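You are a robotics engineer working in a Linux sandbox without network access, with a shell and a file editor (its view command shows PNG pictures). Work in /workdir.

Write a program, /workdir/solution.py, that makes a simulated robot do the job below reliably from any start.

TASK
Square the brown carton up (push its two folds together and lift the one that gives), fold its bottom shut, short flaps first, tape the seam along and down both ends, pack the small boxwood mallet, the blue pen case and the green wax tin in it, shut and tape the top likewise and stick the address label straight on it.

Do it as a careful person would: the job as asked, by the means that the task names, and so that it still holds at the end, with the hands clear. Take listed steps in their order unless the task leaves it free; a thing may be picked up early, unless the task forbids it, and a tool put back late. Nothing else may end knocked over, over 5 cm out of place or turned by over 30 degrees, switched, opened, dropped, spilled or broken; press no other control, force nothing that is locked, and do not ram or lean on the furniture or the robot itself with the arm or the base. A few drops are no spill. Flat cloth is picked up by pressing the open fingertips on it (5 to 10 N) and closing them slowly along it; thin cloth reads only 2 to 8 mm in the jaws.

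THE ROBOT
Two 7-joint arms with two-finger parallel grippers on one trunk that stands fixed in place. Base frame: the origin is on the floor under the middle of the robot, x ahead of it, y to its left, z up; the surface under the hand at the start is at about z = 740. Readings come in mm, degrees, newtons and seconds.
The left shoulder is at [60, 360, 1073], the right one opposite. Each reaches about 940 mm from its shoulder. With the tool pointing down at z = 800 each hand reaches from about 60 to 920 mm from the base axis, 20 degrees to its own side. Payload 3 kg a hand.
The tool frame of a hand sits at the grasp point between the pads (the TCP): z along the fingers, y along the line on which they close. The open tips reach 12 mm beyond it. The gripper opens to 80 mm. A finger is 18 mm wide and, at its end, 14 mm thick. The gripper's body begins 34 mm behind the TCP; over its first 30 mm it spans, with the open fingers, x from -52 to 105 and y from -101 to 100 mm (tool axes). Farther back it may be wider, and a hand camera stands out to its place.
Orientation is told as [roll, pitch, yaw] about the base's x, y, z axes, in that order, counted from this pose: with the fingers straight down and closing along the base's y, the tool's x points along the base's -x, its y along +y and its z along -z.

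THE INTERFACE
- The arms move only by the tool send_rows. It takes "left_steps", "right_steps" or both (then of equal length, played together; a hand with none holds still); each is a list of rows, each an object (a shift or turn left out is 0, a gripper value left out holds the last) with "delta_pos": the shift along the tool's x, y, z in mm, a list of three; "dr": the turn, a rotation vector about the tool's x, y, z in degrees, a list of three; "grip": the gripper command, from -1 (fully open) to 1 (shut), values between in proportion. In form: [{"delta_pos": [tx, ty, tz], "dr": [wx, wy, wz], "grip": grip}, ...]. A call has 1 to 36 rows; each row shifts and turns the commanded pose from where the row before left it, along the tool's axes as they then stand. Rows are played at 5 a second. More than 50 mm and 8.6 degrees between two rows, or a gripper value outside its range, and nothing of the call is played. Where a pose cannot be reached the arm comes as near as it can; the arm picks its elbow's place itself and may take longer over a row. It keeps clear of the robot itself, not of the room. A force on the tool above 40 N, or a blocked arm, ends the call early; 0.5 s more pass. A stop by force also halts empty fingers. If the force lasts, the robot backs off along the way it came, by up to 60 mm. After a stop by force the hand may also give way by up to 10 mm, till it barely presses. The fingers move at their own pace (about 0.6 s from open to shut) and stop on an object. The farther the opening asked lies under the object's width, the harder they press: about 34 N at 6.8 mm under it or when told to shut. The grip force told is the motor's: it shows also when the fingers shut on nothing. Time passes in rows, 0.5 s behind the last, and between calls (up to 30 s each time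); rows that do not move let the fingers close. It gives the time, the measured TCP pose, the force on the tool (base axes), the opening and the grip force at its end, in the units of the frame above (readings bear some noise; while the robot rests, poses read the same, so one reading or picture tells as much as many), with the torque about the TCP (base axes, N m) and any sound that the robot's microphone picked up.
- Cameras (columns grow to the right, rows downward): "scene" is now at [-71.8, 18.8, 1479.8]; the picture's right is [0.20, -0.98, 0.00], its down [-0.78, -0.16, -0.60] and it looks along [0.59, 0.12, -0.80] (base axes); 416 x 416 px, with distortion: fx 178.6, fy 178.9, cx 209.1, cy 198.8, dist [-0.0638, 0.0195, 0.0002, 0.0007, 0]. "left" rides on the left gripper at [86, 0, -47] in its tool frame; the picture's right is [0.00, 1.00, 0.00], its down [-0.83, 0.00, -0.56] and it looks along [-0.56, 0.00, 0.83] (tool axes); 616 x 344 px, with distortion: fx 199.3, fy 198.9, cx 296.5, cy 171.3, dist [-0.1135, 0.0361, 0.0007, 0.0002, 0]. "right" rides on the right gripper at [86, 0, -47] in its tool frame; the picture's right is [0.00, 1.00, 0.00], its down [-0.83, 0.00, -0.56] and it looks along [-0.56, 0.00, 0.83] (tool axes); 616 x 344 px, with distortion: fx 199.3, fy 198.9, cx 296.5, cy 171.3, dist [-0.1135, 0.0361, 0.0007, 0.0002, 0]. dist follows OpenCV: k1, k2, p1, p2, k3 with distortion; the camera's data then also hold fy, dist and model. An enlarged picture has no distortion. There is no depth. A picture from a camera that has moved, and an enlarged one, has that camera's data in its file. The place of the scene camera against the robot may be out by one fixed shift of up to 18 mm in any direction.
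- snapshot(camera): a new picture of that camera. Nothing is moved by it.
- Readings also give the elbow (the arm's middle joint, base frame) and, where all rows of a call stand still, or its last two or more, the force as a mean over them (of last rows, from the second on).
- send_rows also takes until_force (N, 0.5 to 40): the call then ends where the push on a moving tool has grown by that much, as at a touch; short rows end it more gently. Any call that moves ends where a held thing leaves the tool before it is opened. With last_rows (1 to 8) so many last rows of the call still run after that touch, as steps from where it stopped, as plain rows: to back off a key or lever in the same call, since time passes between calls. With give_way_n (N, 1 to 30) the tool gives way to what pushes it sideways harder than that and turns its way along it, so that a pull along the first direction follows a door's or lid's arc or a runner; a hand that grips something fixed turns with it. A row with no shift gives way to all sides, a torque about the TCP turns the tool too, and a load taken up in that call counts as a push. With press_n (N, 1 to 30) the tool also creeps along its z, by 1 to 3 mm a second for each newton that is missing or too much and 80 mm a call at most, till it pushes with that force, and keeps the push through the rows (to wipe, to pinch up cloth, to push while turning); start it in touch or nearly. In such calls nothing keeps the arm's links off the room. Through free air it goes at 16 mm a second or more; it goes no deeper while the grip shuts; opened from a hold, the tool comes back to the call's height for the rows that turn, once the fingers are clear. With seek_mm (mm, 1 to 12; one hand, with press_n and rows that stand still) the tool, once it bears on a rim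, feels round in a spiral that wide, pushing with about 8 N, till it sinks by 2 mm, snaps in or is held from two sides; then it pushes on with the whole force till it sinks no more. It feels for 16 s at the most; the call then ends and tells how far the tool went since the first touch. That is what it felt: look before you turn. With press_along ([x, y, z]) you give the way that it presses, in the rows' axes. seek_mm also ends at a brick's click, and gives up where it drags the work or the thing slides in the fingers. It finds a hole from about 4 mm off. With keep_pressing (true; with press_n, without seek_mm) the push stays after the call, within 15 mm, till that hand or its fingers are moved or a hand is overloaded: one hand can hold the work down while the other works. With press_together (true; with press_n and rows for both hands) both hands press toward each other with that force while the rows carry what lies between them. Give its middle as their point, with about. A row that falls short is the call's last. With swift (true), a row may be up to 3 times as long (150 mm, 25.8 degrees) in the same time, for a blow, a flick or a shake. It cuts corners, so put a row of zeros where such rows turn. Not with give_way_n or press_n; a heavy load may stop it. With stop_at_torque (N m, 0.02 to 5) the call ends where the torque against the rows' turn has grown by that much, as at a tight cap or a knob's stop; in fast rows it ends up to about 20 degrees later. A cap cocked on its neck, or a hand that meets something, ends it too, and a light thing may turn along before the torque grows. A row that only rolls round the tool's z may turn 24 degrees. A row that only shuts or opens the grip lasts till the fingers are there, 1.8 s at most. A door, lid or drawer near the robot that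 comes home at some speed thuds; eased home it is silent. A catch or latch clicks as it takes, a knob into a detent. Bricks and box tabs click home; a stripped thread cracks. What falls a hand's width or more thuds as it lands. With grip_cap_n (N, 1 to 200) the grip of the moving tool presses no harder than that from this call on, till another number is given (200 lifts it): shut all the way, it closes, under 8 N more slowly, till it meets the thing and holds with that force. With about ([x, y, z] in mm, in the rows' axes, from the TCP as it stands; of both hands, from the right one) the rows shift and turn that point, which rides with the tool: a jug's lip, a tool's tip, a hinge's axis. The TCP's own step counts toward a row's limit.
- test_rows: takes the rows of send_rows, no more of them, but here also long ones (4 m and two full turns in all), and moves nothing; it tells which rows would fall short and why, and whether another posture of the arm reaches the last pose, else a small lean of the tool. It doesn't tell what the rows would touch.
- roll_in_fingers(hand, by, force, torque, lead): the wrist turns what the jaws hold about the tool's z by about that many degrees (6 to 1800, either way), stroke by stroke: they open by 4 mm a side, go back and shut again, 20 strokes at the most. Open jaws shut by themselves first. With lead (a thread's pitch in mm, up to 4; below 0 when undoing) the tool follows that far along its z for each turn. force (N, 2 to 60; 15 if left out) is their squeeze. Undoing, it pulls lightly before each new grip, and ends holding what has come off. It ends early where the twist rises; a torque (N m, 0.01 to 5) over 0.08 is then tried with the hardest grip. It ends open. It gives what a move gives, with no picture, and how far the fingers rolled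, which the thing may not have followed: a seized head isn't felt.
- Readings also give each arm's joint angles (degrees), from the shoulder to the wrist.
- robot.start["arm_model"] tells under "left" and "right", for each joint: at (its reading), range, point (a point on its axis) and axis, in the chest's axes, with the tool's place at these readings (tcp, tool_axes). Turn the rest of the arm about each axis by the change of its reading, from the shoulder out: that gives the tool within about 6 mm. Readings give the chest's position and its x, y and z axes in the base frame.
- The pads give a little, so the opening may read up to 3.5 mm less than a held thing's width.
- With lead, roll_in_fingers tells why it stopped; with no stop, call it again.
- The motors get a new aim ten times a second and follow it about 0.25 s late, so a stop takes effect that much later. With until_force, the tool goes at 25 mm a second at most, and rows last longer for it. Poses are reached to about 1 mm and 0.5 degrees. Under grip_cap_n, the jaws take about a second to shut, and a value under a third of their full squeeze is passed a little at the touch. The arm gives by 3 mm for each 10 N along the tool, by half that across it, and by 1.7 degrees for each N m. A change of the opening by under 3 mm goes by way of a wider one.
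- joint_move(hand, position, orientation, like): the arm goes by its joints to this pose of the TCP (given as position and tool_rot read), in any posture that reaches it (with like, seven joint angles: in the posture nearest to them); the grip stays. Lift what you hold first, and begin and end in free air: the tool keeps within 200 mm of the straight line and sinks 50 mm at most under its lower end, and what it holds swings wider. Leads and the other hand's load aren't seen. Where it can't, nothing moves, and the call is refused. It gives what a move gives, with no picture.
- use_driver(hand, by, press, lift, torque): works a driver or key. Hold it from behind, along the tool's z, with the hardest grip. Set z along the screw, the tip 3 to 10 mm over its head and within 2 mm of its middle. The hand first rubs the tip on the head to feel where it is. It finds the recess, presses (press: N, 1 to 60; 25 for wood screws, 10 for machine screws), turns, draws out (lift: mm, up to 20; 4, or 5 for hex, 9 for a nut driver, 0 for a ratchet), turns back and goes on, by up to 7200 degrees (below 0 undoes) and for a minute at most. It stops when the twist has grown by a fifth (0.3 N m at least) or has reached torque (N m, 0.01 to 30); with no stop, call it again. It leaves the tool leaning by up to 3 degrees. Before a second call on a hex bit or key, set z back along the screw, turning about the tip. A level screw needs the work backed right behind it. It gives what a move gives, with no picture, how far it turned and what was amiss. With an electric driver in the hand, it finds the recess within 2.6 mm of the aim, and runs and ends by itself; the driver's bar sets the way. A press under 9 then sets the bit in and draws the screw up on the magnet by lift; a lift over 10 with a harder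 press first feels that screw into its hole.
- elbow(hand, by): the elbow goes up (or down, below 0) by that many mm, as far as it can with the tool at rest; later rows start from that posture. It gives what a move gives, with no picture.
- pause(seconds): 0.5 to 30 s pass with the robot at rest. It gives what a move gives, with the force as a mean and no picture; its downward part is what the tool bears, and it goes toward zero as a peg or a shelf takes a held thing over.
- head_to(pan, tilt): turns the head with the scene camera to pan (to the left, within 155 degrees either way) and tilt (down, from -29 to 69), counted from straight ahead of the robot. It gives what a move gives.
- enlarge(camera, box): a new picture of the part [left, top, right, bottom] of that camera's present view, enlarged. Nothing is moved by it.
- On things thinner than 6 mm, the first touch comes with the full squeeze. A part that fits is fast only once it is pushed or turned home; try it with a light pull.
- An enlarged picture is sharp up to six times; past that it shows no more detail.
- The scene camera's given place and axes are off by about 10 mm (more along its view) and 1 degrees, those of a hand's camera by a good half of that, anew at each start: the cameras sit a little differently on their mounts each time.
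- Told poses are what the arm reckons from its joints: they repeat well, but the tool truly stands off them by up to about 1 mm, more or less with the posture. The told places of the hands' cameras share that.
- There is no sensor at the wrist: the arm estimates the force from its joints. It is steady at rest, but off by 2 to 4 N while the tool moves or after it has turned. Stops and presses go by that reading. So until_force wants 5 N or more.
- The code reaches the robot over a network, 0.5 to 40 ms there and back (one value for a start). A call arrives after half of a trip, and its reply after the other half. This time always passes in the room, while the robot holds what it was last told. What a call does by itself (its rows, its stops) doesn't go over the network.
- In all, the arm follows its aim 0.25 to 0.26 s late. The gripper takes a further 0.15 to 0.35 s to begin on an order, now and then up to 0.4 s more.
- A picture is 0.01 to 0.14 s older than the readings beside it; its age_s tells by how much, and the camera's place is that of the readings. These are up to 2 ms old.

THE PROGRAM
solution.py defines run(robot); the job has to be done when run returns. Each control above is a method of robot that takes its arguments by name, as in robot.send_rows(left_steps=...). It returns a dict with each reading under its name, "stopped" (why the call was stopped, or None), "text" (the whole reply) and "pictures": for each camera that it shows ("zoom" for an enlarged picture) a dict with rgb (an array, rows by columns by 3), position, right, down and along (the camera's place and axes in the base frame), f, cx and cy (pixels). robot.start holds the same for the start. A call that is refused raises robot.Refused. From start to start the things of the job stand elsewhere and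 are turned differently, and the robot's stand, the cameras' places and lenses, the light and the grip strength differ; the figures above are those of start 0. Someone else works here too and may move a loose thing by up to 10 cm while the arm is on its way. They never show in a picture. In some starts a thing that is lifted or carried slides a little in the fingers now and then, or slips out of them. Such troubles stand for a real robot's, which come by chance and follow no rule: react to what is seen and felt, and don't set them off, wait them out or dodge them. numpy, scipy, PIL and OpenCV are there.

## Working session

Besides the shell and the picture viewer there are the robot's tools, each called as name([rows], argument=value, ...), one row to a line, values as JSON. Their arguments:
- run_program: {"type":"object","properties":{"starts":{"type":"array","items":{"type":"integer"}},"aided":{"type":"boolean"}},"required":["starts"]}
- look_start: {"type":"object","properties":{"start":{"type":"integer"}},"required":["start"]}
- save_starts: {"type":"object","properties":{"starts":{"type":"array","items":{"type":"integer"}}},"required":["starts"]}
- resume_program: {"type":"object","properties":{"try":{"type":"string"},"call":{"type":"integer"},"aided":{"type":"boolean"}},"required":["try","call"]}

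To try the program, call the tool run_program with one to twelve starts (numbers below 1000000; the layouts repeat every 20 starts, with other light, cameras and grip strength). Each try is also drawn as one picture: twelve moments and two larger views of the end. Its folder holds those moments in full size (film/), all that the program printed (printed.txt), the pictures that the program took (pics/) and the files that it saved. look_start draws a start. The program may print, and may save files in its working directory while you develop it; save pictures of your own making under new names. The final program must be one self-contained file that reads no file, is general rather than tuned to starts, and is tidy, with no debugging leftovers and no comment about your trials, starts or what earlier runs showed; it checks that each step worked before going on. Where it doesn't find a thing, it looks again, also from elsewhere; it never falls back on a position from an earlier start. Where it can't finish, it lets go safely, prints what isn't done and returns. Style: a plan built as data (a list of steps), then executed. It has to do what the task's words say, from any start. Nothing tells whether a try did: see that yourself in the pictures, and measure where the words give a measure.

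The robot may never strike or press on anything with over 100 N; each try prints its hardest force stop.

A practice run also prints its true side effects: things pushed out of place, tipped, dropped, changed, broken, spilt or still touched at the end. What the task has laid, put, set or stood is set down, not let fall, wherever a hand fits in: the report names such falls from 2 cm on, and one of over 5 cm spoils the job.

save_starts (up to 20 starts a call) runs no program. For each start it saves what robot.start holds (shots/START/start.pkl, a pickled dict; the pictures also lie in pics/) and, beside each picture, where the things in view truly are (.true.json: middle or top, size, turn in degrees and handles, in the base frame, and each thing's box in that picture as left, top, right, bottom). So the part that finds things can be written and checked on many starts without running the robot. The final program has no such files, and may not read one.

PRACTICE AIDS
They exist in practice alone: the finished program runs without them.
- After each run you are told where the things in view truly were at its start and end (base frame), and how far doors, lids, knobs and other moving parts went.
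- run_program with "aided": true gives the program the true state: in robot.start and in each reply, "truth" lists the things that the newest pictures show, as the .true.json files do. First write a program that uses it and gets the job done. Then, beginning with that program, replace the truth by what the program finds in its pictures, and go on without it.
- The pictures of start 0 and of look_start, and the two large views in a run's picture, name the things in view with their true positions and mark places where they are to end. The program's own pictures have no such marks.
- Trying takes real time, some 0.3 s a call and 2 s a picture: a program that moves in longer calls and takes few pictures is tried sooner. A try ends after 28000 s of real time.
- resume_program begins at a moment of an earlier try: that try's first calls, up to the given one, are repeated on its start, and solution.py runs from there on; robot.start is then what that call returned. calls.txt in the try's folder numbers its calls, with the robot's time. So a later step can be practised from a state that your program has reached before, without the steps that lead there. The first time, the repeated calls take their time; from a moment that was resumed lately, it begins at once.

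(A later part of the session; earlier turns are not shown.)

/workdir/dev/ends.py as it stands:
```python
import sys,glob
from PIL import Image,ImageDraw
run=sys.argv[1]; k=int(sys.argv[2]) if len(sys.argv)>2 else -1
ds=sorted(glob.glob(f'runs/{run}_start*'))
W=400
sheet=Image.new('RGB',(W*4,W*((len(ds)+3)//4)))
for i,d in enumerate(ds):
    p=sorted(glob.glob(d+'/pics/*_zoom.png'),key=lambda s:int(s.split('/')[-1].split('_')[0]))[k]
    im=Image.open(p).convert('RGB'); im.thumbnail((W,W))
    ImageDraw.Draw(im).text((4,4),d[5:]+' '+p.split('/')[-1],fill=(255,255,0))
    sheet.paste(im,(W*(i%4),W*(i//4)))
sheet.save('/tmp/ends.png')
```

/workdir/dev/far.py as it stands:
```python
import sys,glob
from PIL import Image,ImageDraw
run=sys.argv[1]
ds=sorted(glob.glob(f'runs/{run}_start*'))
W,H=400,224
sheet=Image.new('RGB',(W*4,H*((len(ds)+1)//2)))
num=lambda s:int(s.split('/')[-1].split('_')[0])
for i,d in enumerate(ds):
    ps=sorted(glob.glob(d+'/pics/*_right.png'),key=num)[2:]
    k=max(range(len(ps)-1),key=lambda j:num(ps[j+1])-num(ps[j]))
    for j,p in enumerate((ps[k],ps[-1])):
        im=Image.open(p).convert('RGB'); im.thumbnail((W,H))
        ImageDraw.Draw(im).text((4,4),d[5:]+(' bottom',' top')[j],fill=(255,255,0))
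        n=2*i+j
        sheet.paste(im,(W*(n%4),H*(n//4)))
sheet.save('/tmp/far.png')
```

run_program(starts=[112,113,114,115,116,117,118,119,120,121,122,123])

```text
start 112: the program ran to its end; ended at 1192 s after 609 calls; force stops 0; side effects: none; picture: runs/097_start112/film.png
truly, at the start (base frame, mm): small boxwood mallet middle [377.0, 236.0, 765.0], turned -4.0 degrees; brown carton inside top [569.0, 72.0, 828.0], turned -119.0 degrees; blue pen case middle [574.0, 365.0, 752.0], turned -95.0 degrees; green wax tin middle [485.0, 268.0, 752.0], turned -110.0 degrees; address label middle [683.0, 290.0, 815.0], turned -112.0 degrees; brown carton back bottom flap middle [445.0, -54.0, 752.0], turned to 0.0 degrees (shut 90.0, open 0.0); brown carton back wall middle [527.0, -99.0, 752.0], turned to 178.0 degrees (shut 90.0, open 0.0); brown carton back top flap middle [609.0, -143.0, 752.0], turned to 0.0 degrees (shut 90.0, open 0.0); brown carton front bottom flap middle [526.0, 96.0, 742.0], turned to 0.0 degrees (shut 90.0, open 0.0); brown carton left bottom flap middle [546.0, 124.0, 749.0], turned to 0.0 degrees (shut 90.0, open 0.0); brown carton left wall middle [625.0, 81.0, 749.0], turned to 2.0 degrees (shut 90.0, open 0.0); label feeder middle [707.0, 280.0, 777.0], turned -112.0 degrees; brown carton front top flap middle [691.0, 6.0, 742.0], turned to 0.0 degrees (shut 90.0, open 0.0); brown carton left top flap middle [704.0, 38.0, 749.0], turned to 0.0 degrees (shut 90.0, open 0.0); blue tape gun middle [509.0, -364.0, 769.0], turned 5.0 degrees
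truly, at the end (base frame, mm): brown carton middle [551.0, 93.0, 792.0], turned -1.0 degrees; small boxwood mallet middle [538.0, 54.0, 779.0], turned -97.0 degrees; brown carton inside top [550.0, 6.0, 748.0], turned -1.0 degrees; blue pen case middle [565.0, 14.0, 756.0], turned -92.0 degrees; green wax tin middle [565.0, -9.0, 780.0], turned 118.0 degrees; address label middle [549.0, 51.0, 845.0], turned -92.0 degrees; blue tape gun middle [511.0, -364.0, 769.0], turned 6.0 degrees; brown carton front top flap middle [551.0, 50.0, 843.0], turned to 90.2 degrees (shut 90.0, open 0.0); brown carton back top flap middle [549.0, -38.0, 843.0], turned to 89.9 degrees (shut 90.0, open 0.0); brown carton back wall middle [549.0, -81.0, 793.0], turned to 90.1 degrees (shut 90.0, open 0.0); brown carton left top flap middle [471.0, 7.0, 839.0], turned to 89.9 degrees (shut 90.0, open 0.0)
truly, parts that move: brown carton back bottom flap turns from 90 (shut) to 0 (open) degrees: 0 at the start, -49.9 to 90.3 on the way, 89.9 at the end; brown carton back wall turns from 90 (shut) to 0 (open) degrees: 178 at the start, 45 to 178 on the way, 90.1 at the end; brown carton back top flap turns from 90 (shut) to 0 (open) degrees: 0 at the start, -50.2 to 90.3 on the way, 89.9 at the end; brown carton front bottom flap turns from 90 (shut) to 0 (open) degrees: 0 at the start, -49.4 to 90.3 on the way, 90 at the end; brown carton left bottom flap turns from 90 (shut) to 0 (open) degrees: 0 at the start, 0 to 107.8 on the way, 89.7 at the end; brown carton left wall turns from 90 (shut) to 0 (open) degrees: 2 at the start, 2 to 135 on the way, 89.9 at the end; brown carton front top flap turns from 90 (shut) to 0 (open) degrees: 0 at the start, -53.8 to 90.3 on the way, 90.2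 at the end; brown carton left top flap turns from 90 (shut) to 0 (open) degrees: 0 at the start, 0 to 107.7 on the way, 89.9 at the end
Trouble in 'tape the bottom': the gun has slid in the fingers
Trouble in 'tape the bottom': the gun has slid in the fingers
Trouble in 'tape the bottom': the gun has slid in the fingers

start 113: the program ran to its end; ended at 999 s after 476 calls; force stops 0; side effects: none; picture: runs/097_start113/film.png
truly, at the start (base frame, mm): brown carton middle [410.0, -5.0, 742.0], turned -90.0 degrees; small boxwood mallet middle [299.0, 252.0, 765.0], turned 0.0 degrees; brown carton inside top [365.0, -5.0, 828.0], turned -90.0 degrees; blue pen case middle [440.0, 347.0, 752.0], turned 157.0 degrees; green wax tin middle [459.0, 177.0, 752.0], turned 18.0 degrees; address label middle [570.0, 235.0, 815.0], turned -90.0 degrees; brown carton front top flap middle [504.0, -5.0, 742.0], turned to 0.0 degrees (shut 90.0, open 0.0); brown carton left top flap middle [500.0, 30.0, 749.0], turned to 0.0 degrees (shut 90.0, open 0.0); brown carton left wall middle [410.0, 30.0, 749.0], turned to 2.0 degrees (shut 90.0, open 0.0); brown carton back top flap middle [504.0, -175.0, 752.0], turned to 0.0 degrees (shut 90.0, open 0.0); brown carton back wall middle [410.0, -175.0, 752.0], turned to 178.0 degrees (shut 90.0, open 0.0); brown carton left bottom flap middle [320.0, 30.0, 749.0], turned to 0.0 degrees (shut 90.0, open 0.0); brown carton front bottom flap middle [316.0, -5.0, 742.0], turned to 0.0 degrees (shut 90.0, open 0.0); label feeder middle [596.0, 235.0, 777.0], turned -90.0 degrees; brown carton back bottom flap middle [316.0, -175.0, 752.0], turned to 0.0 degrees (shut 90.0, open 0.0)
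truly, at the end (base frame, mm): brown carton middle [528.0, 111.0, 792.0], turned -2.0 degrees; small boxwood mallet middle [514.0, 68.0, 778.0], turned -93.0 degrees; brown carton inside top [526.0, 24.0, 748.0], turned -2.0 degrees; blue pen case middle [540.0, 27.0, 755.0], turned 88.0 degrees; green wax tin middle [538.0, 8.0, 779.0], turned -14.0 degrees; address label middle [529.0, 68.0, 845.0], turned -92.0 degrees; blue tape gun middle [417.0, -417.0, 769.0], turned 12.0 degrees; label feeder middle [596.0, 235.0, 777.0], turned -90.0 degrees; brown carton front top flap middle [527.0, 68.0, 843.0], turned to 90.2 degrees (shut 90.0, open 0.0); brown carton left top flap middle [447.0, 27.0, 839.0], turned to 89.9 degrees (shut 90.0, open 0.0); brown carton back top flap middle [525.0, -19.0, 843.0], turned to 89.9 degrees (shut 90.0, open 0.0); brown carton back wall middle [523.0, -63.0, 792.0], turned to 90.1 degrees (shut 90.0, open 0.0)
truly, parts that move: brown carton front top flap turns from 90 (shut) to 0 (open) degrees: 0 at the start, -55 to 90.3 on the way, 90.2 at the end; brown carton left top flap turns from 90 (shut) to 0 (open) degrees: 0 at the start, 0 to 107 on the way, 89.9 at the end; brown carton left wall turns from 90 (shut) to 0 (open) degrees: 2 at the start, 2 to 135 on the way, 89.9 at the end; brown carton back top flap turns from 90 (shut) to 0 (open) degrees: 0 at the start, -50.4 to 90.3 on the way, 89.9 at the end; brown carton back wall turns from 90 (shut) to 0 (open) degrees: 178 at the start, 45 to 178 on the way, 90.1 at the end; brown carton left bottom flap turns from 90 (shut) to 0 (open) degrees: 0 at the start, 0 to 104.2 on the way, 89.7 at the end; brown carton front bottom flap turns from 90 (shut) to 0 (open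) degrees: 0 at the start, -49.3 to 90.3 on the way, 90 at the end; brown carton back bottom flap turns from 90 (shut) to 0 (open) degrees: 0 at the start, -50 to 90.3 on the way, 90 at the end

start 114: the program ran to its end; ended at 1059 s after 530 calls; force stops 0; side effects: none; picture: runs/097_start114/film.png
truly, at the start (base frame, mm): brown carton middle [610.0, -5.0, 742.0], turned -90.0 degrees; small boxwood mallet middle [499.0, 253.0, 765.0], turned 0.0 degrees; brown carton inside top [565.0, -5.0, 828.0], turned -90.0 degrees; blue pen case middle [633.0, 305.0, 752.0], turned -24.0 degrees; green wax tin middle [627.0, 183.0, 752.0], turned -28.0 degrees; address label middle [770.0, 235.0, 815.0], turned -90.0 degrees; brown carton back wall middle [610.0, -175.0, 752.0], turned to 178.0 degrees (shut 90.0, open 0.0); brown carton back top flap middle [704.0, -175.0, 752.0], turned to 0.0 degrees (shut 90.0, open 0.0); brown carton back bottom flap middle [516.0, -175.0, 752.0], turned to 0.0 degrees (shut 90.0, open 0.0); blue tape gun middle [619.0, -416.0, 769.0], turned 10.0 degrees; brown carton front top flap middle [704.0, -5.0, 742.0], turned to 0.0 degrees (shut 90.0, open 0.0); brown carton left wall middle [610.0, 30.0, 749.0], turned to 2.0 degrees (shut 90.0, open 0.0); brown carton front bottom flap middle [516.0, -5.0, 742.0], turned to 0.0 degrees (shut 90.0, open 0.0); brown carton left top flap middle [700.0, 30.0, 749.0], turned to 0.0 degrees (shut 90.0, open 0.0); brown carton left bottom flap middle [520.0, 30.0, 749.0], turned to 0.0 degrees (shut 90.0, open 0.0); label feeder middle [796.0, 235.0, 777.0], turned -90.0 degrees
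truly, at the end (base frame, mm): brown carton middle [572.0, 82.0, 792.0], turned -1.0 degrees; small boxwood mallet middle [557.0, 40.0, 778.0], turned -92.0 degrees; brown carton inside top [570.0, -5.0, 748.0], turned -1.0 degrees; blue pen case middle [585.0, 1.0, 755.0], turned -91.0 degrees; green wax tin middle [584.0, -16.0, 779.0], turned -120.0 degrees; address label middle [571.0, 38.0, 845.0], turned -91.0 degrees; blue tape gun middle [617.0, -415.0, 769.0], turned 11.0 degrees; brown carton back top flap middle [570.0, -48.0, 843.0], turned to 89.9 degrees (shut 90.0, open 0.0); brown carton back wall middle [569.0, -91.0, 792.0], turned to 90.2 degrees (shut 90.0, open 0.0); brown carton front top flap middle [571.0, 39.0, 843.0], turned to 90.2 degrees (shut 90.0, open 0.0)
truly, parts that move: brown carton back wall turns from 90 (shut) to 0 (open) degrees: 178 at the start, 45 to 178 on the way, 90.2 at the end; brown carton back top flap turns from 90 (shut) to 0 (open) degrees: 0 at the start, -50.6 to 90.3 on the way, 89.9 at the end; brown carton back bottom flap turns from 90 (shut) to 0 (open) degrees: 0 at the start, -49 to 90.3 on the way, 90 at the end; brown carton front top flap turns from 90 (shut) to 0 (open) degrees: 0 at the start, -53.4 to 90.3 on the way, 90.2 at the end; brown carton left wall turns from 90 (shut) to 0 (open) degrees: 2 at the start, 2 to 135 on the way, 89.8 at the end; brown carton front bottom flap turns from 90 (shut) to 0 (open) degrees: 0 at the start, -50.2 to 90.3 on the way, 90 at the end; brown carton left top flap turns from 90 (shut) to 0 (open) degrees: 0 at the start, 0 to 106.9 on the way, 89.9 at the end; brown carton left bottom flap turns from 90 (shut) to 0 (open) degrees: 0 at the start, 0 to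 108.4 on the way, 89.7 at the end

start 115: the program ran to its end; ended at 1038 s after 525 calls; force stops 0; side effects: none; picture: runs/097_start115/film.png
truly, at the start (base frame, mm): brown carton middle [455.0, 51.0, 742.0], turned -98.0 degrees; small boxwood mallet middle [315.0, 295.0, 765.0], turned -3.0 degrees; brown carton inside top [411.0, 58.0, 828.0], turned -98.0 degrees; blue pen case middle [496.0, 272.0, 752.0], turned -108.0 degrees; green wax tin middle [397.0, 250.0, 752.0], turned -85.0 degrees; address label middle [590.0, 332.0, 815.0], turned -86.0 degrees; brown carton left top flap middle [549.0, 73.0, 749.0], turned to 0.0 degrees (shut 90.0, open 0.0); brown carton front top flap middle [548.0, 38.0, 742.0], turned to 0.0 degrees (shut 90.0, open 0.0); brown carton left wall middle [460.0, 86.0, 749.0], turned to 2.0 degrees (shut 90.0, open 0.0); brown carton back top flap middle [523.0, -130.0, 752.0], turned to 0.0 degrees (shut 90.0, open 0.0); brown carton back wall middle [430.0, -117.0, 752.0], turned to 178.0 degrees (shut 90.0, open 0.0); label feeder middle [616.0, 334.0, 777.0], turned -86.0 degrees; brown carton left bottom flap middle [371.0, 99.0, 749.0], turned to 0.0 degrees (shut 90.0, open 0.0); brown carton front bottom flap middle [362.0, 65.0, 742.0], turned to 0.0 degrees (shut 90.0, open 0.0); brown carton back bottom flap middle [337.0, -103.0, 752.0], turned to 0.0 degrees (shut 90.0, open 0.0); leaflet middle [736.0, -277.0, 873.0], turned -90.0 degrees
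truly, at the end (base frame, mm): brown carton middle [506.0, 140.0, 792.0], turned -1.0 degrees; small boxwood mallet middle [493.0, 100.0, 778.0], turned -91.0 degrees; brown carton inside top [504.0, 54.0, 748.0], turned -1.0 degrees; blue pen case middle [520.0, 59.0, 755.0], turned -91.0 degrees; green wax tin middle [518.0, 39.0, 779.0], turned -176.0 degrees; address label middle [504.0, 95.0, 845.0], turned -91.0 degrees; blue tape gun middle [435.0, -392.0, 769.0], turned -7.0 degrees; brown carton front top flap middle [505.0, 97.0, 843.0], turned to 90.2 degrees (shut 90.0, open 0.0); label feeder middle [616.0, 334.0, 777.0], turned -86.0 degrees; brown carton left top flap middle [426.0, 55.0, 839.0], turned to 89.9 degrees (shut 90.0, open 0.0); leaflet middle [736.0, -277.0, 873.0], turned -90.0 degrees; brown carton right top flap middle [583.0, 52.0, 839.0], turned to 89.9 degrees (shut 90.0, open 0.0); brown carton left wall middle [382.0, 56.0, 792.0], turned to 89.9 degrees (shut 90.0, open 0.0); brown carton back top flap middle [503.0, 10.0, 843.0], turned to 90.0 degrees (shut 90.0, open 0.0)
truly, parts that move: brown carton left top flap turns from 90 (shut) to 0 (open) degrees: 0 at the start, 0 to 109.4 on the way, 89.9 at the end; brown carton front top flap turns from 90 (shut) to 0 (open) degrees: 0 at the start, -54.4 to 90.3 on the way, 90.2 at the end; brown carton left wall turns from 90 (shut) to 0 (open) degrees: 2 at the start, 2 to 135 on the way, 89.9 at the end; brown carton back top flap turns from 90 (shut) to 0 (open) degrees: 0 at the start, -49.7 to 90.3 on the way, 90 at the end; brown carton back wall turns from 90 (shut) to 0 (open) degrees: 178 at the start, 45 to 178 on the way, 90.1 at the end; brown carton left bottom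 flap turns from 90 (shut) to 0 (open) degrees: 0 at the start, 0 to 108 on the way, 89.7 at the end; brown carton front bottom flap turns from 90 (shut) to 0 (open) degrees: 0 at the start, -49.3 to 90.3 on the way, 90 at the end; brown carton back bottom flap turns from 90 (shut) to 0 (open) degrees: 0 at the start, -49.8 to 90.3 on the way, 90 at the end

start 116: the program ran to its end; ended at 1125 s after 579 calls; force stops 0; side effects: none; picture: runs/097_start116/film.png
truly, at the start (base frame, mm): brown carton middle [410.0, -16.0, 742.0], turned -82.0 degrees; small boxwood mallet middle [403.0, 283.0, 765.0], turned 1.0 degrees; brown carton inside top [366.0, -22.0, 828.0], turned -82.0 degrees; blue pen case middle [633.0, 259.0, 752.0], turned -95.0 degrees; green wax tin middle [624.0, 107.0, 752.0], turned -59.0 degrees; address label middle [720.0, 212.0, 815.0], turned -89.0 degrees; brown carton back top flap middle [527.0, -171.0, 752.0], turned to 0.0 degrees (shut 90.0, open 0.0); brown carton front top flap middle [503.0, -3.0, 742.0], turned to 0.0 degrees (shut 90.0, open 0.0); brown carton back wall middle [434.0, -184.0, 752.0], turned to 178.0 degrees (shut 90.0, open 0.0); brown carton left top flap middle [494.0, 32.0, 749.0], turned to 0.0 degrees (shut 90.0, open 0.0); brown carton left wall middle [405.0, 19.0, 749.0], turned to 2.0 degrees (shut 90.0, open 0.0); brown carton back bottom flap middle [341.0, -197.0, 752.0], turned to 0.0 degrees (shut 90.0, open 0.0); brown carton front bottom flap middle [317.0, -29.0, 742.0], turned to 0.0 degrees (shut 90.0, open 0.0); brown carton left bottom flap middle [316.0, 6.0, 749.0], turned to 0.0 degrees (shut 90.0, open 0.0); label feeder middle [746.0, 213.0, 777.0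], turned -89.0 degrees; blue tape gun middle [559.0, -390.0, 769.0], turned 12.0 degrees
truly, at the end (base frame, mm): brown carton middle [551.0, 52.0, 792.0], turned 7.0 degrees; small boxwood mallet middle [541.0, 6.0, 778.0], turned -85.0 degrees; brown carton inside top [561.0, -34.0, 748.0], turned 7.0 degrees; blue pen case middle [575.0, -26.0, 755.0], turned 96.0 degrees; green wax tin middle [577.0, -44.0, 779.0], turned -107.0 degrees; address label middle [554.0, 9.0, 845.0], turned -84.0 degrees; blue tape gun middle [559.0, -392.0, 769.0], turned 12.0 degrees; brown carton back top flap middle [567.0, -77.0, 843.0], turned to 89.9 degrees (shut 90.0, open 0.0); brown carton left top flap middle [483.0, -43.0, 839.0], turned to 89.9 degrees (shut 90.0, open 0.0); brown carton back wall middle [572.0, -120.0, 792.0], turned to 90.2 degrees (shut 90.0, open 0.0); brown carton left wall middle [440.0, -48.0, 792.0], turned to 89.8 degrees (shut 90.0, open 0.0)
truly, parts that move: brown carton back top flap turns from 90 (shut) to 0 (open) degrees: 0 at the start, -50.3 to 90.3 on the way, 89.9 at the end; brown carton front top flap turns from 90 (shut) to 0 (open) degrees: 0 at the start, -54.2 to 90.3 on the way, 90.2 at the end; brown carton back wall turns from 90 (shut) to 0 (open) degrees: 178 at the start, 45 to 178 on the way, 90.2 at the end; brown carton left top flap turns from 90 (shut) to 0 (open) degrees: 0 at the start, 0 to 106.6 on the way, 89.9 at the end; brown carton left wall turns from 90 (shut) to 0 (open) degrees: 2 at the start, 2 to 135 on the way, 89.8 at the end; brown carton back bottom flap turns from 90 (shut) to 0 (open) degrees: 0 at the start, -49.5 to 90.3 on the way, 90 at the end; brown carton front bottom flap turns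 from 90 (shut) to 0 (open) degrees: 0 at the start, -50 to 90.3 on the way, 90 at the end; brown carton left bottom flap turns from 90 (shut) to 0 (open) degrees: 0 at the start, 0 to 106.3 on the way, 89.7 at the end
Trouble in 'pack the tin': stopped in row 9 (left hand): the held thing left the tool; the commanded pose is now the measured one
Trouble in 'pack the tin': stopped in row 7 (left hand): the held thing left the tool; the commanded pose is now the measured one
Trouble in 'pack the tin': stopped in row 7 (left hand): the held thing left the tool; the commanded pose is now the measured one
Trouble in 'tape the top': stopped in row 11 (right hand): the held thing left the tool; the commanded pose is now the measured one

start 117: the program ran to its end; ended at 1025 s after 540 calls; force stops 0; side effects: none; picture: runs/097_start117/film.png
truly, at the start (base frame, mm): brown carton middle [373.0, -42.0, 742.0], turned -76.0 degrees; small boxwood mallet middle [275.0, 289.0, 765.0], turned -2.0 degrees; brown carton inside top [330.0, -53.0, 828.0], turned -76.0 degrees; blue pen case middle [525.0, 211.0, 752.0], turned -97.0 degrees; green wax tin middle [372.0, 253.0, 752.0], turned 128.0 degrees; address label middle [624.0, 163.0, 815.0], turned -113.0 degrees; brown carton back top flap middle [505.0, -185.0, 752.0], turned to 0.0 degrees (shut 90.0, open 0.0); brown carton back wall middle [414.0, -207.0, 752.0], turned to 178.0 degrees (shut 90.0, open 0.0); brown carton front top flap middle [464.0, -20.0, 742.0], turned to 0.0 degrees (shut 90.0, open 0.0); brown carton left top flap middle [452.0, 14.0, 749.0], turned to 0.0 degrees (shut 90.0, open 0.0); brown carton left wall middle [365.0, -8.0, 749.0], turned to 2.0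 degrees (shut 90.0, open 0.0); brown carton back bottom flap middle [323.0, -229.0, 752.0], turned to 0.0 degrees (shut 90.0, open 0.0); blue tape gun middle [478.0, -395.0, 769.0], turned 19.0 degrees; leaflet middle [780.0, -256.0, 873.0], turned -94.0 degrees; brown carton front bottom flap middle [282.0, -64.0, 742.0], turned to 0.0 degrees (shut 90.0, open 0.0); brown carton left bottom flap middle [277.0, -29.0, 749.0], turned to 0.0 degrees (shut 90.0, open 0.0)
truly, at the end (base frame, mm): brown carton middle [511.0, 74.0, 792.0], turned 6.0 degrees; small boxwood mallet middle [504.0, 29.0, 779.0], turned -85.0 degrees; brown carton inside top [521.0, -12.0, 748.0], turned 6.0 degrees; blue pen case middle [535.0, -5.0, 755.0], turned 96.0 degrees; green wax tin middle [537.0, -22.0, 779.0], turned 44.0 degrees; address label middle [516.0, 30.0, 845.0], turned -84.0 degrees; blue tape gun middle [467.0, -399.0, 769.0], turned 23.0 degrees; brown carton back top flap middle [526.0, -55.0, 843.0], turned to 89.7 degrees (shut 90.0, open 0.0); brown carton back wall middle [531.0, -98.0, 792.0], turned to 90.1 degrees (shut 90.0, open 0.0); brown carton left top flap middle [443.0, -21.0, 839.0], turned to 89.9 degrees (shut 90.0, open 0.0); brown carton front top flap middle [516.0, 31.0, 843.0], turned to 90.2 degrees (shut 90.0, open 0.0)
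truly, parts that move: brown carton back top flap turns from 90 (shut) to 0 (open) degrees: 0 at the start, -50.4 to 90.3 on the way, 89.7 at the end; brown carton back wall turns from 90 (shut) to 0 (open) degrees: 178 at the start, 45 to 178 on the way, 90.1 at the end; brown carton front top flap turns from 90 (shut) to 0 (open) degrees: 0 at the start, -54.8 to 90.3 on the way, 90.2 at the end; brown carton left top flap turns from 90 (shut) to 0 (open) degrees: 0 at the start, 0 to 107.3 on the way, 89.9 at the end; brown carton left wall turns from 90 (shut) to 0 (open) degrees: 2 at the start, 2 to 135 on the way, 89.9 at the end; brown carton back bottom flap turns from 90 (shut) to 0 (open) degrees: 0 at the start, -50.1 to 90.3 on the way, 90 at the end; brown carton front bottom flap turns from 90 (shut) to 0 (open) degrees: 0 at the start, -49.7 to 90.3 on the way, 90 at the end; brown carton left bottom flap turns from 90 (shut) to 0 (open) degrees: 0 at the start, 0 to 106.7 on the way, 89.7 at the end

start 118: the program ran to its end; ended at 1160 s after 594 calls; force stops 0; side effects: none; picture: runs/097_start118/film.png
truly, at the start (base frame, mm): brown carton middle [395.0, 67.0, 742.0], turned -69.0 degrees; small boxwood mallet middle [358.0, 316.0, 765.0], turned -1.0 degrees; brown carton inside top [354.0, 51.0, 828.0], turned -69.0 degrees; blue pen case middle [516.0, 366.0, 752.0], turned 171.0 degrees; green wax tin middle [466.0, 282.0, 752.0], turned 22.0 degrees; address label middle [656.0, 322.0, 815.0], turned -95.0 degrees; brown carton back wall middle [457.0, -91.0, 752.0], turned to 178.0 degrees (shut 90.0, open 0.0); brown carton back bottom flap middle [369.0, -125.0, 752.0], turned to 0.0 degrees (shut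 90.0, open 0.0); brown carton back top flap middle [544.0, -57.0, 752.0], turned to 0.0 degrees (shut 90.0, open 0.0); brown carton left wall middle [383.0, 100.0, 749.0], turned to 2.0 degrees (shut 90.0, open 0.0); brown carton front bottom flap middle [308.0, 33.0, 742.0], turned to 0.0 degrees (shut 90.0, open 0.0); brown carton left bottom flap middle [299.0, 67.0, 749.0], turned to 0.0 degrees (shut 90.0, open 0.0); brown carton front top flap middle [483.0, 101.0, 742.0], turned to 0.0 degrees (shut 90.0, open 0.0); brown carton left top flap middle [467.0, 132.0, 749.0], turned to 0.0 degrees (shut 90.0, open 0.0); blue tape gun middle [564.0, -318.0, 769.0], turned 12.0 degrees
truly, at the end (base frame, mm): brown carton middle [541.0, 103.0, 792.0], turned -2.0 degrees; small boxwood mallet middle [526.0, 59.0, 778.0], turned -93.0 degrees; brown carton inside top [538.0, 16.0, 748.0], turned -2.0 degrees; blue pen case middle [552.0, 23.0, 755.0], turned 87.0 degrees; green wax tin middle [550.0, 1.0, 779.0], turned -68.0 degrees; address label middle [538.0, 60.0, 845.0], turned -92.0 degrees; blue tape gun middle [555.0, -320.0, 769.0], turned 12.0 degrees; brown carton front top flap middle [539.0, 59.0, 843.0], turned to 90.2 degrees (shut 90.0, open 0.0); label feeder middle [681.0, 320.0, 777.0], turned -94.0 degrees; brown carton left top flap middle [459.0, 18.0, 839.0], turned to 89.9 degrees (shut 90.0, open 0.0); brown carton back top flap middle [537.0, -28.0, 843.0], turned to 89.7 degrees (shut 90.0, open 0.0); brown carton back wall middle [535.0, -71.0, 792.0], turned to 90.1 degrees (shut 90.0, open 0.0)
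truly, parts that move: brown carton back wall turns from 90 (shut) to 0 (open) degrees: 178 at the start, 45 to 178 on the way, 90.1 at the end; brown carton back bottom flap turns from 90 (shut) to 0 (open) degrees: 0 at the start, -49.5 to 90.3 on the way, 90 at the end; brown carton back top flap turns from 90 (shut) to 0 (open) degrees: 0 at the start, -50.2 to 90.3 on the way, 89.7 at the end; brown carton left wall turns from 90 (shut) to 0 (open) degrees: 2 at the start, 2 to 135 on the way, 89.9 at the end; brown carton front bottom flap turns from 90 (shut) to 0 (open) degrees: 0 at the start, -50.2 to 90.3 on the way, 90 at the end; brown carton left bottom flap turns from 90 (shut) to 0 (open) degrees: 0 at the start, 0 to 105.9 on the way, 89.7 at the end; brown carton front top flap turns from 90 (shut) to 0 (open) degrees: 0 at the start, -54.9 to 90.3 on the way, 90.2 at the end; brown carton left top flap turns from 90 (shut) to 0 (open) degrees: 0 at the start, 0 to 106.7 on the way, 89.9 at the end
Trouble in 'make room': it is no longer where it was seen
Trouble in 'tape the bottom': stopped in row 26 (right hand): the held thing left the tool; the commanded pose is now the measured one
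Trouble in 'pack the tin': stopped in row 7 (left hand): the held thing left the tool; the commanded pose is now the measured one

start 119: the program ran to its end; ended at 1035 s after 537 calls; force stops 0; side effects: none; picture: runs/097_start119/film.png
truly, at the start (base frame, mm): brown carton middle [520.0, 6.0, 742.0], turned -72.0 degrees; small boxwood mallet middle [388.0, 268.0, 765.0], turned 6.0 degrees; brown carton inside top [478.0, -8.0, 828.0], turned -72.0 degrees; blue pen case middle [602.0, 282.0, 752.0], turned -88.0 degrees; green wax tin middle [509.0, 263.0, 752.0], turned 42.0 degrees; address label middle [696.0, 108.0, 815.0], turned -89.0 degrees; brown carton back wall middle [574.0, -155.0, 752.0], turned to 178.0 degrees (shut 90.0, open 0.0); brown carton back top flap middle [663.0, -125.0, 752.0], turned to 0.0 degrees (shut 90.0, open 0.0); brown carton back bottom flap middle [484.0, -184.0, 752.0], turned to 0.0 degrees (shut 90.0, open 0.0); leaflet middle [857.0, -204.0, 873.0], turned -93.0 degrees; brown carton front top flap middle [609.0, 36.0, 742.0], turned to 0.0 degrees (shut 90.0, open 0.0); brown carton left wall middle [509.0, 40.0, 749.0], turned to 2.0 degrees (shut 90.0, open 0.0); blue tape gun middle [554.0, -412.0, 769.0], turned 12.0 degrees; brown carton left top flap middle [595.0, 68.0, 749.0], turned to 0.0 degrees (shut 90.0, open 0.0); brown carton front bottom flap middle [431.0, -23.0, 742.0], turned to 0.0 degrees (shut 90.0, open 0.0); brown carton left bottom flap middle [424.0, 12.0, 749.0], turned to 0.0 degrees (shut 90.0, open 0.0)
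truly, at the end (base frame, mm): brown carton middle [562.0, 13.0, 792.0], turned 8.0 degrees; small boxwood mallet middle [555.0, -33.0, 778.0], turned -83.0 degrees; brown carton inside top [574.0, -73.0, 748.0], turned 8.0 degrees; blue pen case middle [589.0, -64.0, 755.0], turned -82.0 degrees; green wax tin middle [590.0, -85.0, 779.0], turned 100.0 degrees; address label middle [568.0, -31.0, 845.0], turned -83.0 degrees; blue tape gun middle [550.0, -418.0, 769.0], turned 9.0 degrees; brown carton left top flap middle [496.0, -84.0, 839.0], turned to 89.9 degrees (shut 90.0, open 0.0); brown carton back top flap middle [580.0, -116.0, 843.0], turned to 89.7 degrees (shut 90.0, open 0.0); brown carton back wall middle [586.0, -159.0, 792.0], turned to 90.0 degrees (shut 90.0, open 0.0); brown carton left wall middle [453.0, -90.0, 792.0], turned to 90.0 degrees (shut 90.0, open 0.0); brown carton front top flap middle [568.0, -30.0, 843.0], turned to 90.2 degrees (shut 90.0, open 0.0)
truly, parts that move: brown carton back wall turns from 90 (shut) to 0 (open) degrees: 178 at the start, 45 to 178 on the way, 90 at the end; brown carton back top flap turns from 90 (shut) to 0 (open) degrees: 0 at the start, -50.2 to 90.3 on the way, 89.7 at the end; brown carton back bottom flap turns from 90 (shut) to 0 (open) degrees: 0 at the start, -49 to 90.3 on the way, 90 at the end; brown carton front top flap turns from 90 (shut) to 0 (open) degrees: 0 at the start, -56.5 to 90.3 on the way, 90.2 at the end; brown carton left wall turns from 90 (shut) to 0 (open) degrees: 2 at the start, 2 to 135 on the way, 90 at the end; brown carton left top flap turns from 90 (shut) to 0 (open) degrees: 0 at the start, 0 to 108.9 on the way, 89.9 at the end; brown carton front bottom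 flap turns from 90 (shut) to 0 (open) degrees: 0 at the start, -49.8 to 90.3 on the way, 90 at the end; brown carton left bottom flap turns from 90 (shut) to 0 (open) degrees: 0 at the start, 0 to 107.3 on the way, 89.7 at the end

start 120: the program ran to its end; ended at 1036 s after 503 calls; force stops 1, the hardest at 44 N; side effects: none; picture: runs/097_start120/film.png
truly, at the start (base frame, mm): brown carton middle [410.0, -5.0, 742.0], turned -90.0 degrees; small boxwood mallet middle [299.0, 252.0, 765.0], turned 0.0 degrees; brown carton inside top [365.0, -5.0, 828.0], turned -90.0 degrees; blue pen case middle [463.0, 255.0, 752.0], turned -88.0 degrees; green wax tin middle [385.0, 210.0, 752.0], turned -90.0 degrees; address label middle [570.0, 235.0, 815.0], turned -90.0 degrees; brown carton back top flap middle [504.0, -175.0, 752.0], turned to 0.0 degrees (shut 90.0, open 0.0); label feeder middle [596.0, 235.0, 777.0], turned -90.0 degrees; leaflet middle [809.0, -290.0, 873.0], turned -90.0 degrees; brown carton front top flap middle [504.0, -5.0, 742.0], turned to 0.0 degrees (shut 90.0, open 0.0); brown carton back wall middle [410.0, -175.0, 752.0], turned to 178.0 degrees (shut 90.0, open 0.0); brown carton left top flap middle [500.0, 30.0, 749.0], turned to 0.0 degrees (shut 90.0, open 0.0); brown carton left wall middle [410.0, 30.0, 749.0], turned to 2.0 degrees (shut 90.0, open 0.0); brown carton back bottom flap middle [316.0, -175.0, 752.0], turned to 0.0 degrees (shut 90.0, open 0.0)
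truly, at the end (base frame, mm): brown carton middle [530.0, 75.0, 792.0], turned 0.0 degrees; small boxwood mallet middle [516.0, 36.0, 778.0], turned -94.0 degrees; brown carton inside top [530.0, -12.0, 748.0], turned 0.0 degrees; blue pen case middle [544.0, -5.0, 755.0], turned 90.0 degrees; green wax tin middle [545.0, -25.0, 779.0], turned -160.0 degrees; address label middle [528.0, 31.0, 845.0], turned -91.0 degrees; blue tape gun middle [420.0, -415.0, 769.0], turned 10.0 degrees; label feeder middle [596.0, 235.0, 777.0], turned -90.0 degrees; brown carton back top flap middle [530.0, -56.0, 843.0], turned to 90.0 degrees (shut 90.0, open 0.0); brown carton back wall middle [530.0, -99.0, 792.0], turned to 90.2 degrees (shut 90.0, open 0.0); brown carton front top flap middle [530.0, 32.0, 843.0], turned to 90.2 degrees (shut 90.0, open 0.0); brown carton left top flap middle [452.0, -12.0, 839.0], turned to 89.9 degrees (shut 90.0, open 0.0)
truly, parts that move: brown carton back top flap turns from 90 (shut) to 0 (open) degrees: 0 at the start, -49.9 to 90.3 on the way, 90 at the end; brown carton front top flap turns from 90 (shut) to 0 (open) degrees: 0 at the start, -54.5 to 90.3 on the way, 90.2 at the end; brown carton back wall turns from 90 (shut) to 0 (open) degrees: 178 at the start, 45 to 178 on the way, 90.2 at the end; brown carton left top flap turns from 90 (shut) to 0 (open) degrees: 0 at the start, 0 to 108 on the way, 89.9 at the end; brown carton left wall turns from 90 (shut) to 0 (open) degrees: 2 at the start, 2 to 135 on the way, 89.8 at the end; brown carton back bottom flap turns from 90 (shut) to 0 (open) degrees: 0 at the start, -49.7 to 90.3 on the way, 90 at the end; brown carton front bottom flap turns from 90 (shut) to 0 (open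) degrees: 0 at the start, -50.2 to 90.3 on the way, 90 at the end; brown carton left bottom flap turns from 90 (shut) to 0 (open) degrees: 0 at the start, 0 to 107.1 on the way, 89.7 at the end
Trouble in 'square the carton up': stopped in row 22 (right hand): the force on the tool passed its limit at 44 N (the readings are from after the stop); the commanded pose is now the measured one

start 121: the program ran to its end; ended at 1141 s after 579 calls; force stops 1, the hardest at 40 N; side effects: none; picture: runs/097_start121/film.png
truly, at the start (base frame, mm): small boxwood mallet middle [490.0, 254.0, 765.0], turned -1.0 degrees; brown carton inside top [514.0, 1.0, 828.0], turned -95.0 degrees; blue pen case middle [696.0, 211.0, 752.0], turned -95.0 degrees; green wax tin middle [611.0, 173.0, 752.0], turned -71.0 degrees; address label middle [826.0, 132.0, 815.0], turned -80.0 degrees; brown carton back top flap middle [637.0, -181.0, 752.0], turned to 0.0 degrees (shut 90.0, open 0.0); brown carton back wall middle [543.0, -173.0, 752.0], turned to 178.0 degrees (shut 90.0, open 0.0); brown carton front top flap middle [652.0, -12.0, 742.0], turned to 0.0 degrees (shut 90.0, open 0.0); brown carton left top flap middle [651.0, 24.0, 749.0], turned to 0.0 degrees (shut 90.0, open 0.0); brown carton back bottom flap middle [450.0, -164.0, 752.0], turned to 0.0 degrees (shut 90.0, open 0.0); brown carton left wall middle [561.0, 32.0, 749.0], turned to 2.0 degrees (shut 90.0, open 0.0); blue tape gun middle [710.0, -427.0, 769.0], turned 10.0 degrees; brown carton left bottom flap middle [472.0, 40.0, 749.0], turned to 0.0 degrees (shut 90.0, open 0.0); brown carton front bottom flap middle [465.0, 5.0, 742.0], turned to 0.0 degrees (shut 90.0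, open 0.0); leaflet middle [996.0, -268.0, 873.0], turned -87.0 degrees
truly, at the end (base frame, mm): brown carton middle [585.0, 18.0, 792.0], turned -2.0 degrees; small boxwood mallet middle [569.0, -23.0, 778.0], turned -97.0 degrees; brown carton inside top [582.0, -69.0, 748.0], turned -2.0 degrees; blue pen case middle [597.0, -61.0, 755.0], turned -93.0 degrees; green wax tin middle [595.0, -84.0, 779.0], turned -104.0 degrees; address label middle [583.0, -26.0, 845.0], turned -92.0 degrees; brown carton back top flap middle [581.0, -113.0, 843.0], turned to 89.9 degrees (shut 90.0, open 0.0); brown carton left top flap middle [504.0, -67.0, 839.0], turned to 89.9 degrees (shut 90.0, open 0.0); brown carton back wall middle [579.0, -156.0, 792.0], turned to 90.1 degrees (shut 90.0, open 0.0); brown carton left wall middle [460.0, -65.0, 792.0], turned to 89.9 degrees (shut 90.0, open 0.0)
truly, parts that move: brown carton back top flap turns from 90 (shut) to 0 (open) degrees: 0 at the start, -50.1 to 90.3 on the way, 89.9 at the end; brown carton back wall turns from 90 (shut) to 0 (open) degrees: 178 at the start, 45 to 178 on the way, 90.1 at the end; brown carton front top flap turns from 90 (shut) to 0 (open) degrees: 0 at the start, -55.1 to 90.3 on the way, 90.2 at the end; brown carton left top flap turns from 90 (shut) to 0 (open) degrees: 0 at the start, -0.1 to 106.4 on the way, 89.9 at the end; brown carton back bottom flap turns from 90 (shut) to 0 (open) degrees: 0 at the start, -49.5 to 90.3 on the way, 90 at the end; brown carton left wall turns from 90 (shut) to 0 (open) degrees: 2 at the start, 2 to 135 on the way, 89.9 at the end; brown carton left bottom flap turns from 90 (shut) to 0 (open) degrees: 0 at the start, 0 to 106.9 on the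 way, 89.7 at the end; brown carton front bottom flap turns from 90 (shut) to 0 (open) degrees: 0 at the start, -49 to 90.3 on the way, 90 at the end
Trouble in 'tape the bottom': stopped in row 2 (right hand): the held thing left the tool; the commanded pose is now the measured one
Trouble in 'tape the bottom': stopped in row 4 (right hand): the force on the tool passed its limit at 40 N (the readings are from after the stop); the commanded pose is now the measured one
Trouble in 'pack the pen case': stopped in row 1 (left hand): the held thing left the tool; the commanded pose is now the measured one
Trouble in 'tape the top': stopped in row 32 (right hand): the held thing left the tool; the commanded pose is now the measured one

start 122: the program ran to its end; ended at 1115 s after 576 calls; force stops 0; side effects: none; picture: runs/097_start122/film.png
truly, at the start (base frame, mm): brown carton middle [374.0, 96.0, 742.0], turned -85.0 degrees; small boxwood mallet middle [290.0, 345.0, 765.0], turned -12.0 degrees; brown carton inside top [329.0, 93.0, 828.0], turned -85.0 degrees; blue pen case middle [497.0, 493.0, 752.0], turned -22.0 degrees; green wax tin middle [430.0, 313.0, 752.0], turned -117.0 degrees; address label middle [549.0, 287.0, 815.0], turned -105.0 degrees; brown carton left top flap middle [460.0, 139.0, 749.0], turned to 0.0 degrees (shut 90.0, open 0.0); brown carton front top flap middle [467.0, 104.0, 742.0], turned to 0.0 degrees (shut 90.0, open 0.0); brown carton left wall middle [371.0, 131.0, 749.0], turned to 2.0 degrees (shut 90.0, open 0.0); brown carton back top flap middle [481.0, -65.0, 752.0], turned to 0.0 degrees (shut 90.0, open 0.0); label feeder middle [574.0, 280.0, 777.0], turned -105.0 degrees; brown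 carton back wall middle [387.0, -73.0, 752.0], turned to 178.0 degrees (shut 90.0, open 0.0); brown carton left bottom flap middle [281.0, 124.0, 749.0], turned to 0.0 degrees (shut 90.0, open 0.0); brown carton front bottom flap middle [280.0, 89.0, 742.0], turned to 0.0 degrees (shut 90.0, open 0.0); brown carton back bottom flap middle [294.0, -80.0, 752.0], turned to 0.0 degrees (shut 90.0, open 0.0)
truly, at the end (base frame, mm): brown carton middle [499.0, 120.0, 792.0], turned 7.0 degrees; small boxwood mallet middle [490.0, 75.0, 778.0], turned -84.0 degrees; brown carton inside top [510.0, 34.0, 748.0], turned 7.0 degrees; blue pen case middle [523.0, 43.0, 755.0], turned -83.0 degrees; green wax tin middle [526.0, 20.0, 779.0], turned 179.0 degrees; address label middle [504.0, 76.0, 845.0], turned -83.0 degrees; blue tape gun middle [451.0, -311.0, 769.0], turned 14.0 degrees; label feeder middle [574.0, 280.0, 777.0], turned -105.0 degrees; brown carton front top flap middle [505.0, 77.0, 843.0], turned to 90.2 degrees (shut 90.0, open 0.0); brown carton left top flap middle [432.0, 24.0, 839.0], turned to 89.9 degrees (shut 90.0, open 0.0); brown carton back top flap middle [515.0, -10.0, 843.0], turned to 89.7 degrees (shut 90.0, open 0.0); brown carton right top flap middle [588.0, 43.0, 839.0], turned to 89.9 degrees (shut 90.0, open 0.0)
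truly, parts that move: brown carton left top flap turns from 90 (shut) to 0 (open) degrees: 0 at the start, 0 to 106.2 on the way, 89.9 at the end; brown carton front top flap turns from 90 (shut) to 0 (open) degrees: 0 at the start, -54.4 to 90.3 on the way, 90.2 at the end; brown carton left wall turns from 90 (shut) to 0 (open) degrees: 2 at the start, 2 to 135 on the way, 89.8 at the end; brown carton back top flap turns from 90 (shut) to 0 (open) degrees: 0 at the start, -50.2 to 90.3 on the way, 89.7 at the end; brown carton back wall turns from 90 (shut) to 0 (open) degrees: 178 at the start, 45 to 178 on the way, 90.2 at the end; brown carton left bottom flap turns from 90 (shut) to 0 (open) degrees: 0 at the start, 0 to 107.3 on the way, 89.7 at the end; brown carton front bottom flap turns from 90 (shut) to 0 (open) degrees: 0 at the start, -50.7 to 90.3 on the way, 90 at the end; brown carton back bottom flap turns from 90 (shut) to 0 (open) degrees: 0 at the start, -49.9 to 90.3 on the way, 90 at the end

start 123: the program ran to its end; ended at 1204 s after 615 calls; force stops 0; side effects: none; picture: runs/097_start123/film.png
truly, at the start (base frame, mm): brown carton middle [399.0, 3.0, 742.0], turned -65.0 degrees; small boxwood mallet middle [374.0, 316.0, 765.0], turned 25.0 degrees; brown carton inside top [359.0, -15.0, 828.0], turned -65.0 degrees; blue pen case middle [525.0, 265.0, 752.0], turned 113.0 degrees; green wax tin middle [652.0, 94.0, 752.0], turned -110.0 degrees; address label middle [645.0, 288.0, 815.0], turned -107.0 degrees; brown carton back wall middle [470.0, -151.0, 752.0], turned to 178.0 degrees (shut 90.0, open 0.0); brown carton back top flap middle [555.0, -112.0, 752.0], turned to 0.0 degrees (shut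 90.0, open 0.0); brown carton back bottom flap middle [384.0, -190.0, 752.0], turned to 0.0 degrees (shut 90.0, open 0.0); brown carton front top flap middle [484.0, 42.0, 742.0], turned to 0.0 degrees (shut 90.0, open 0.0); brown carton left wall middle [385.0, 35.0, 749.0], turned to 2.0 degrees (shut 90.0, open 0.0); brown carton left top flap middle [466.0, 73.0, 749.0], turned to 0.0 degrees (shut 90.0, open 0.0); label feeder middle [670.0, 280.0, 777.0], turned -107.0 degrees; brown carton front bottom flap middle [314.0, -36.0, 742.0], turned to 0.0 degrees (shut 90.0, open 0.0); brown carton left bottom flap middle [303.0, -2.0, 749.0], turned to 0.0 degrees (shut 90.0, open 0.0); blue tape gun middle [554.0, -400.0, 769.0], turned 20.0 degrees
truly, at the end (base frame, mm): brown carton middle [540.0, 81.0, 792.0], turned 8.0 degrees; small boxwood mallet middle [531.0, 37.0, 778.0], turned -82.0 degrees; brown carton inside top [551.0, -5.0, 748.0], turned 8.0 degrees; blue pen case middle [564.0, 4.0, 756.0], turned 97.0 degrees; green wax tin middle [566.0, -8.0, 779.0], turned -53.0 degrees; address label middle [545.0, 39.0, 845.0], turned -83.0 degrees; blue tape gun middle [547.0, -405.0, 769.0], turned 19.0 degrees; brown carton back top flap middle [557.0, -48.0, 843.0], turned to 89.6 degrees (shut 90.0, open 0.0); label feeder middle [670.0, 280.0, 777.0], turned -107.0 degrees; brown carton front top flap middle [545.0, 39.0, 843.0], turned to 90.2 degrees (shut 90.0, open 0.0); brown carton left top flap middle [473.0, -15.0, 839.0], turned to 89.9 degrees (shut 90.0, open 0.0); brown carton back wall middle [563.0, -91.0, 792.0], turned to 90.1 degrees (shut 90.0, open 0.0)
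truly, parts that move: brown carton back wall turns from 90 (shut) to 0 (open) degrees: 178 at the start, 45 to 178 on the way, 90.1 at the end; brown carton back top flap turns from 90 (shut) to 0 (open) degrees: 0 at the start, -49.9 to 90.3 on the way, 89.6 at the end; brown carton back bottom flap turns from 90 (shut) to 0 (open) degrees: 0 at the start, -50.1 to 90.3 on the way, 90 at the end; brown carton front top flap turns from 90 (shut) to 0 (open) degrees: 0 at the start, -54.6 to 90.3 on the way, 90.2 at the end; brown carton left wall turns from 90 (shut) to 0 (open) degrees: 2 at the start, 2 to 135 on the way, 89.9 at the end; brown carton left top flap turns from 90 (shut) to 0 (open) degrees: 0 at the start, 0 to 109.8 on the way, 89.9 at the end; brown carton front bottom flap turns from 90 (shut) to 0 (open) degrees: 0 at the start, -49.1 to 90.3 on the way, 90 at the end; brown carton left bottom flap turns from 90 (shut) to 0 (open) degrees: 0 at the start, 0 to 109.5 on the way, 89.7 at the end
Trouble in 'tape the top': the gun has slid in the fingers
```

```bash
cd /workdir; python3 dev/ends.py 097; python3 dev/far.py 097
```

```text
(no output)
```

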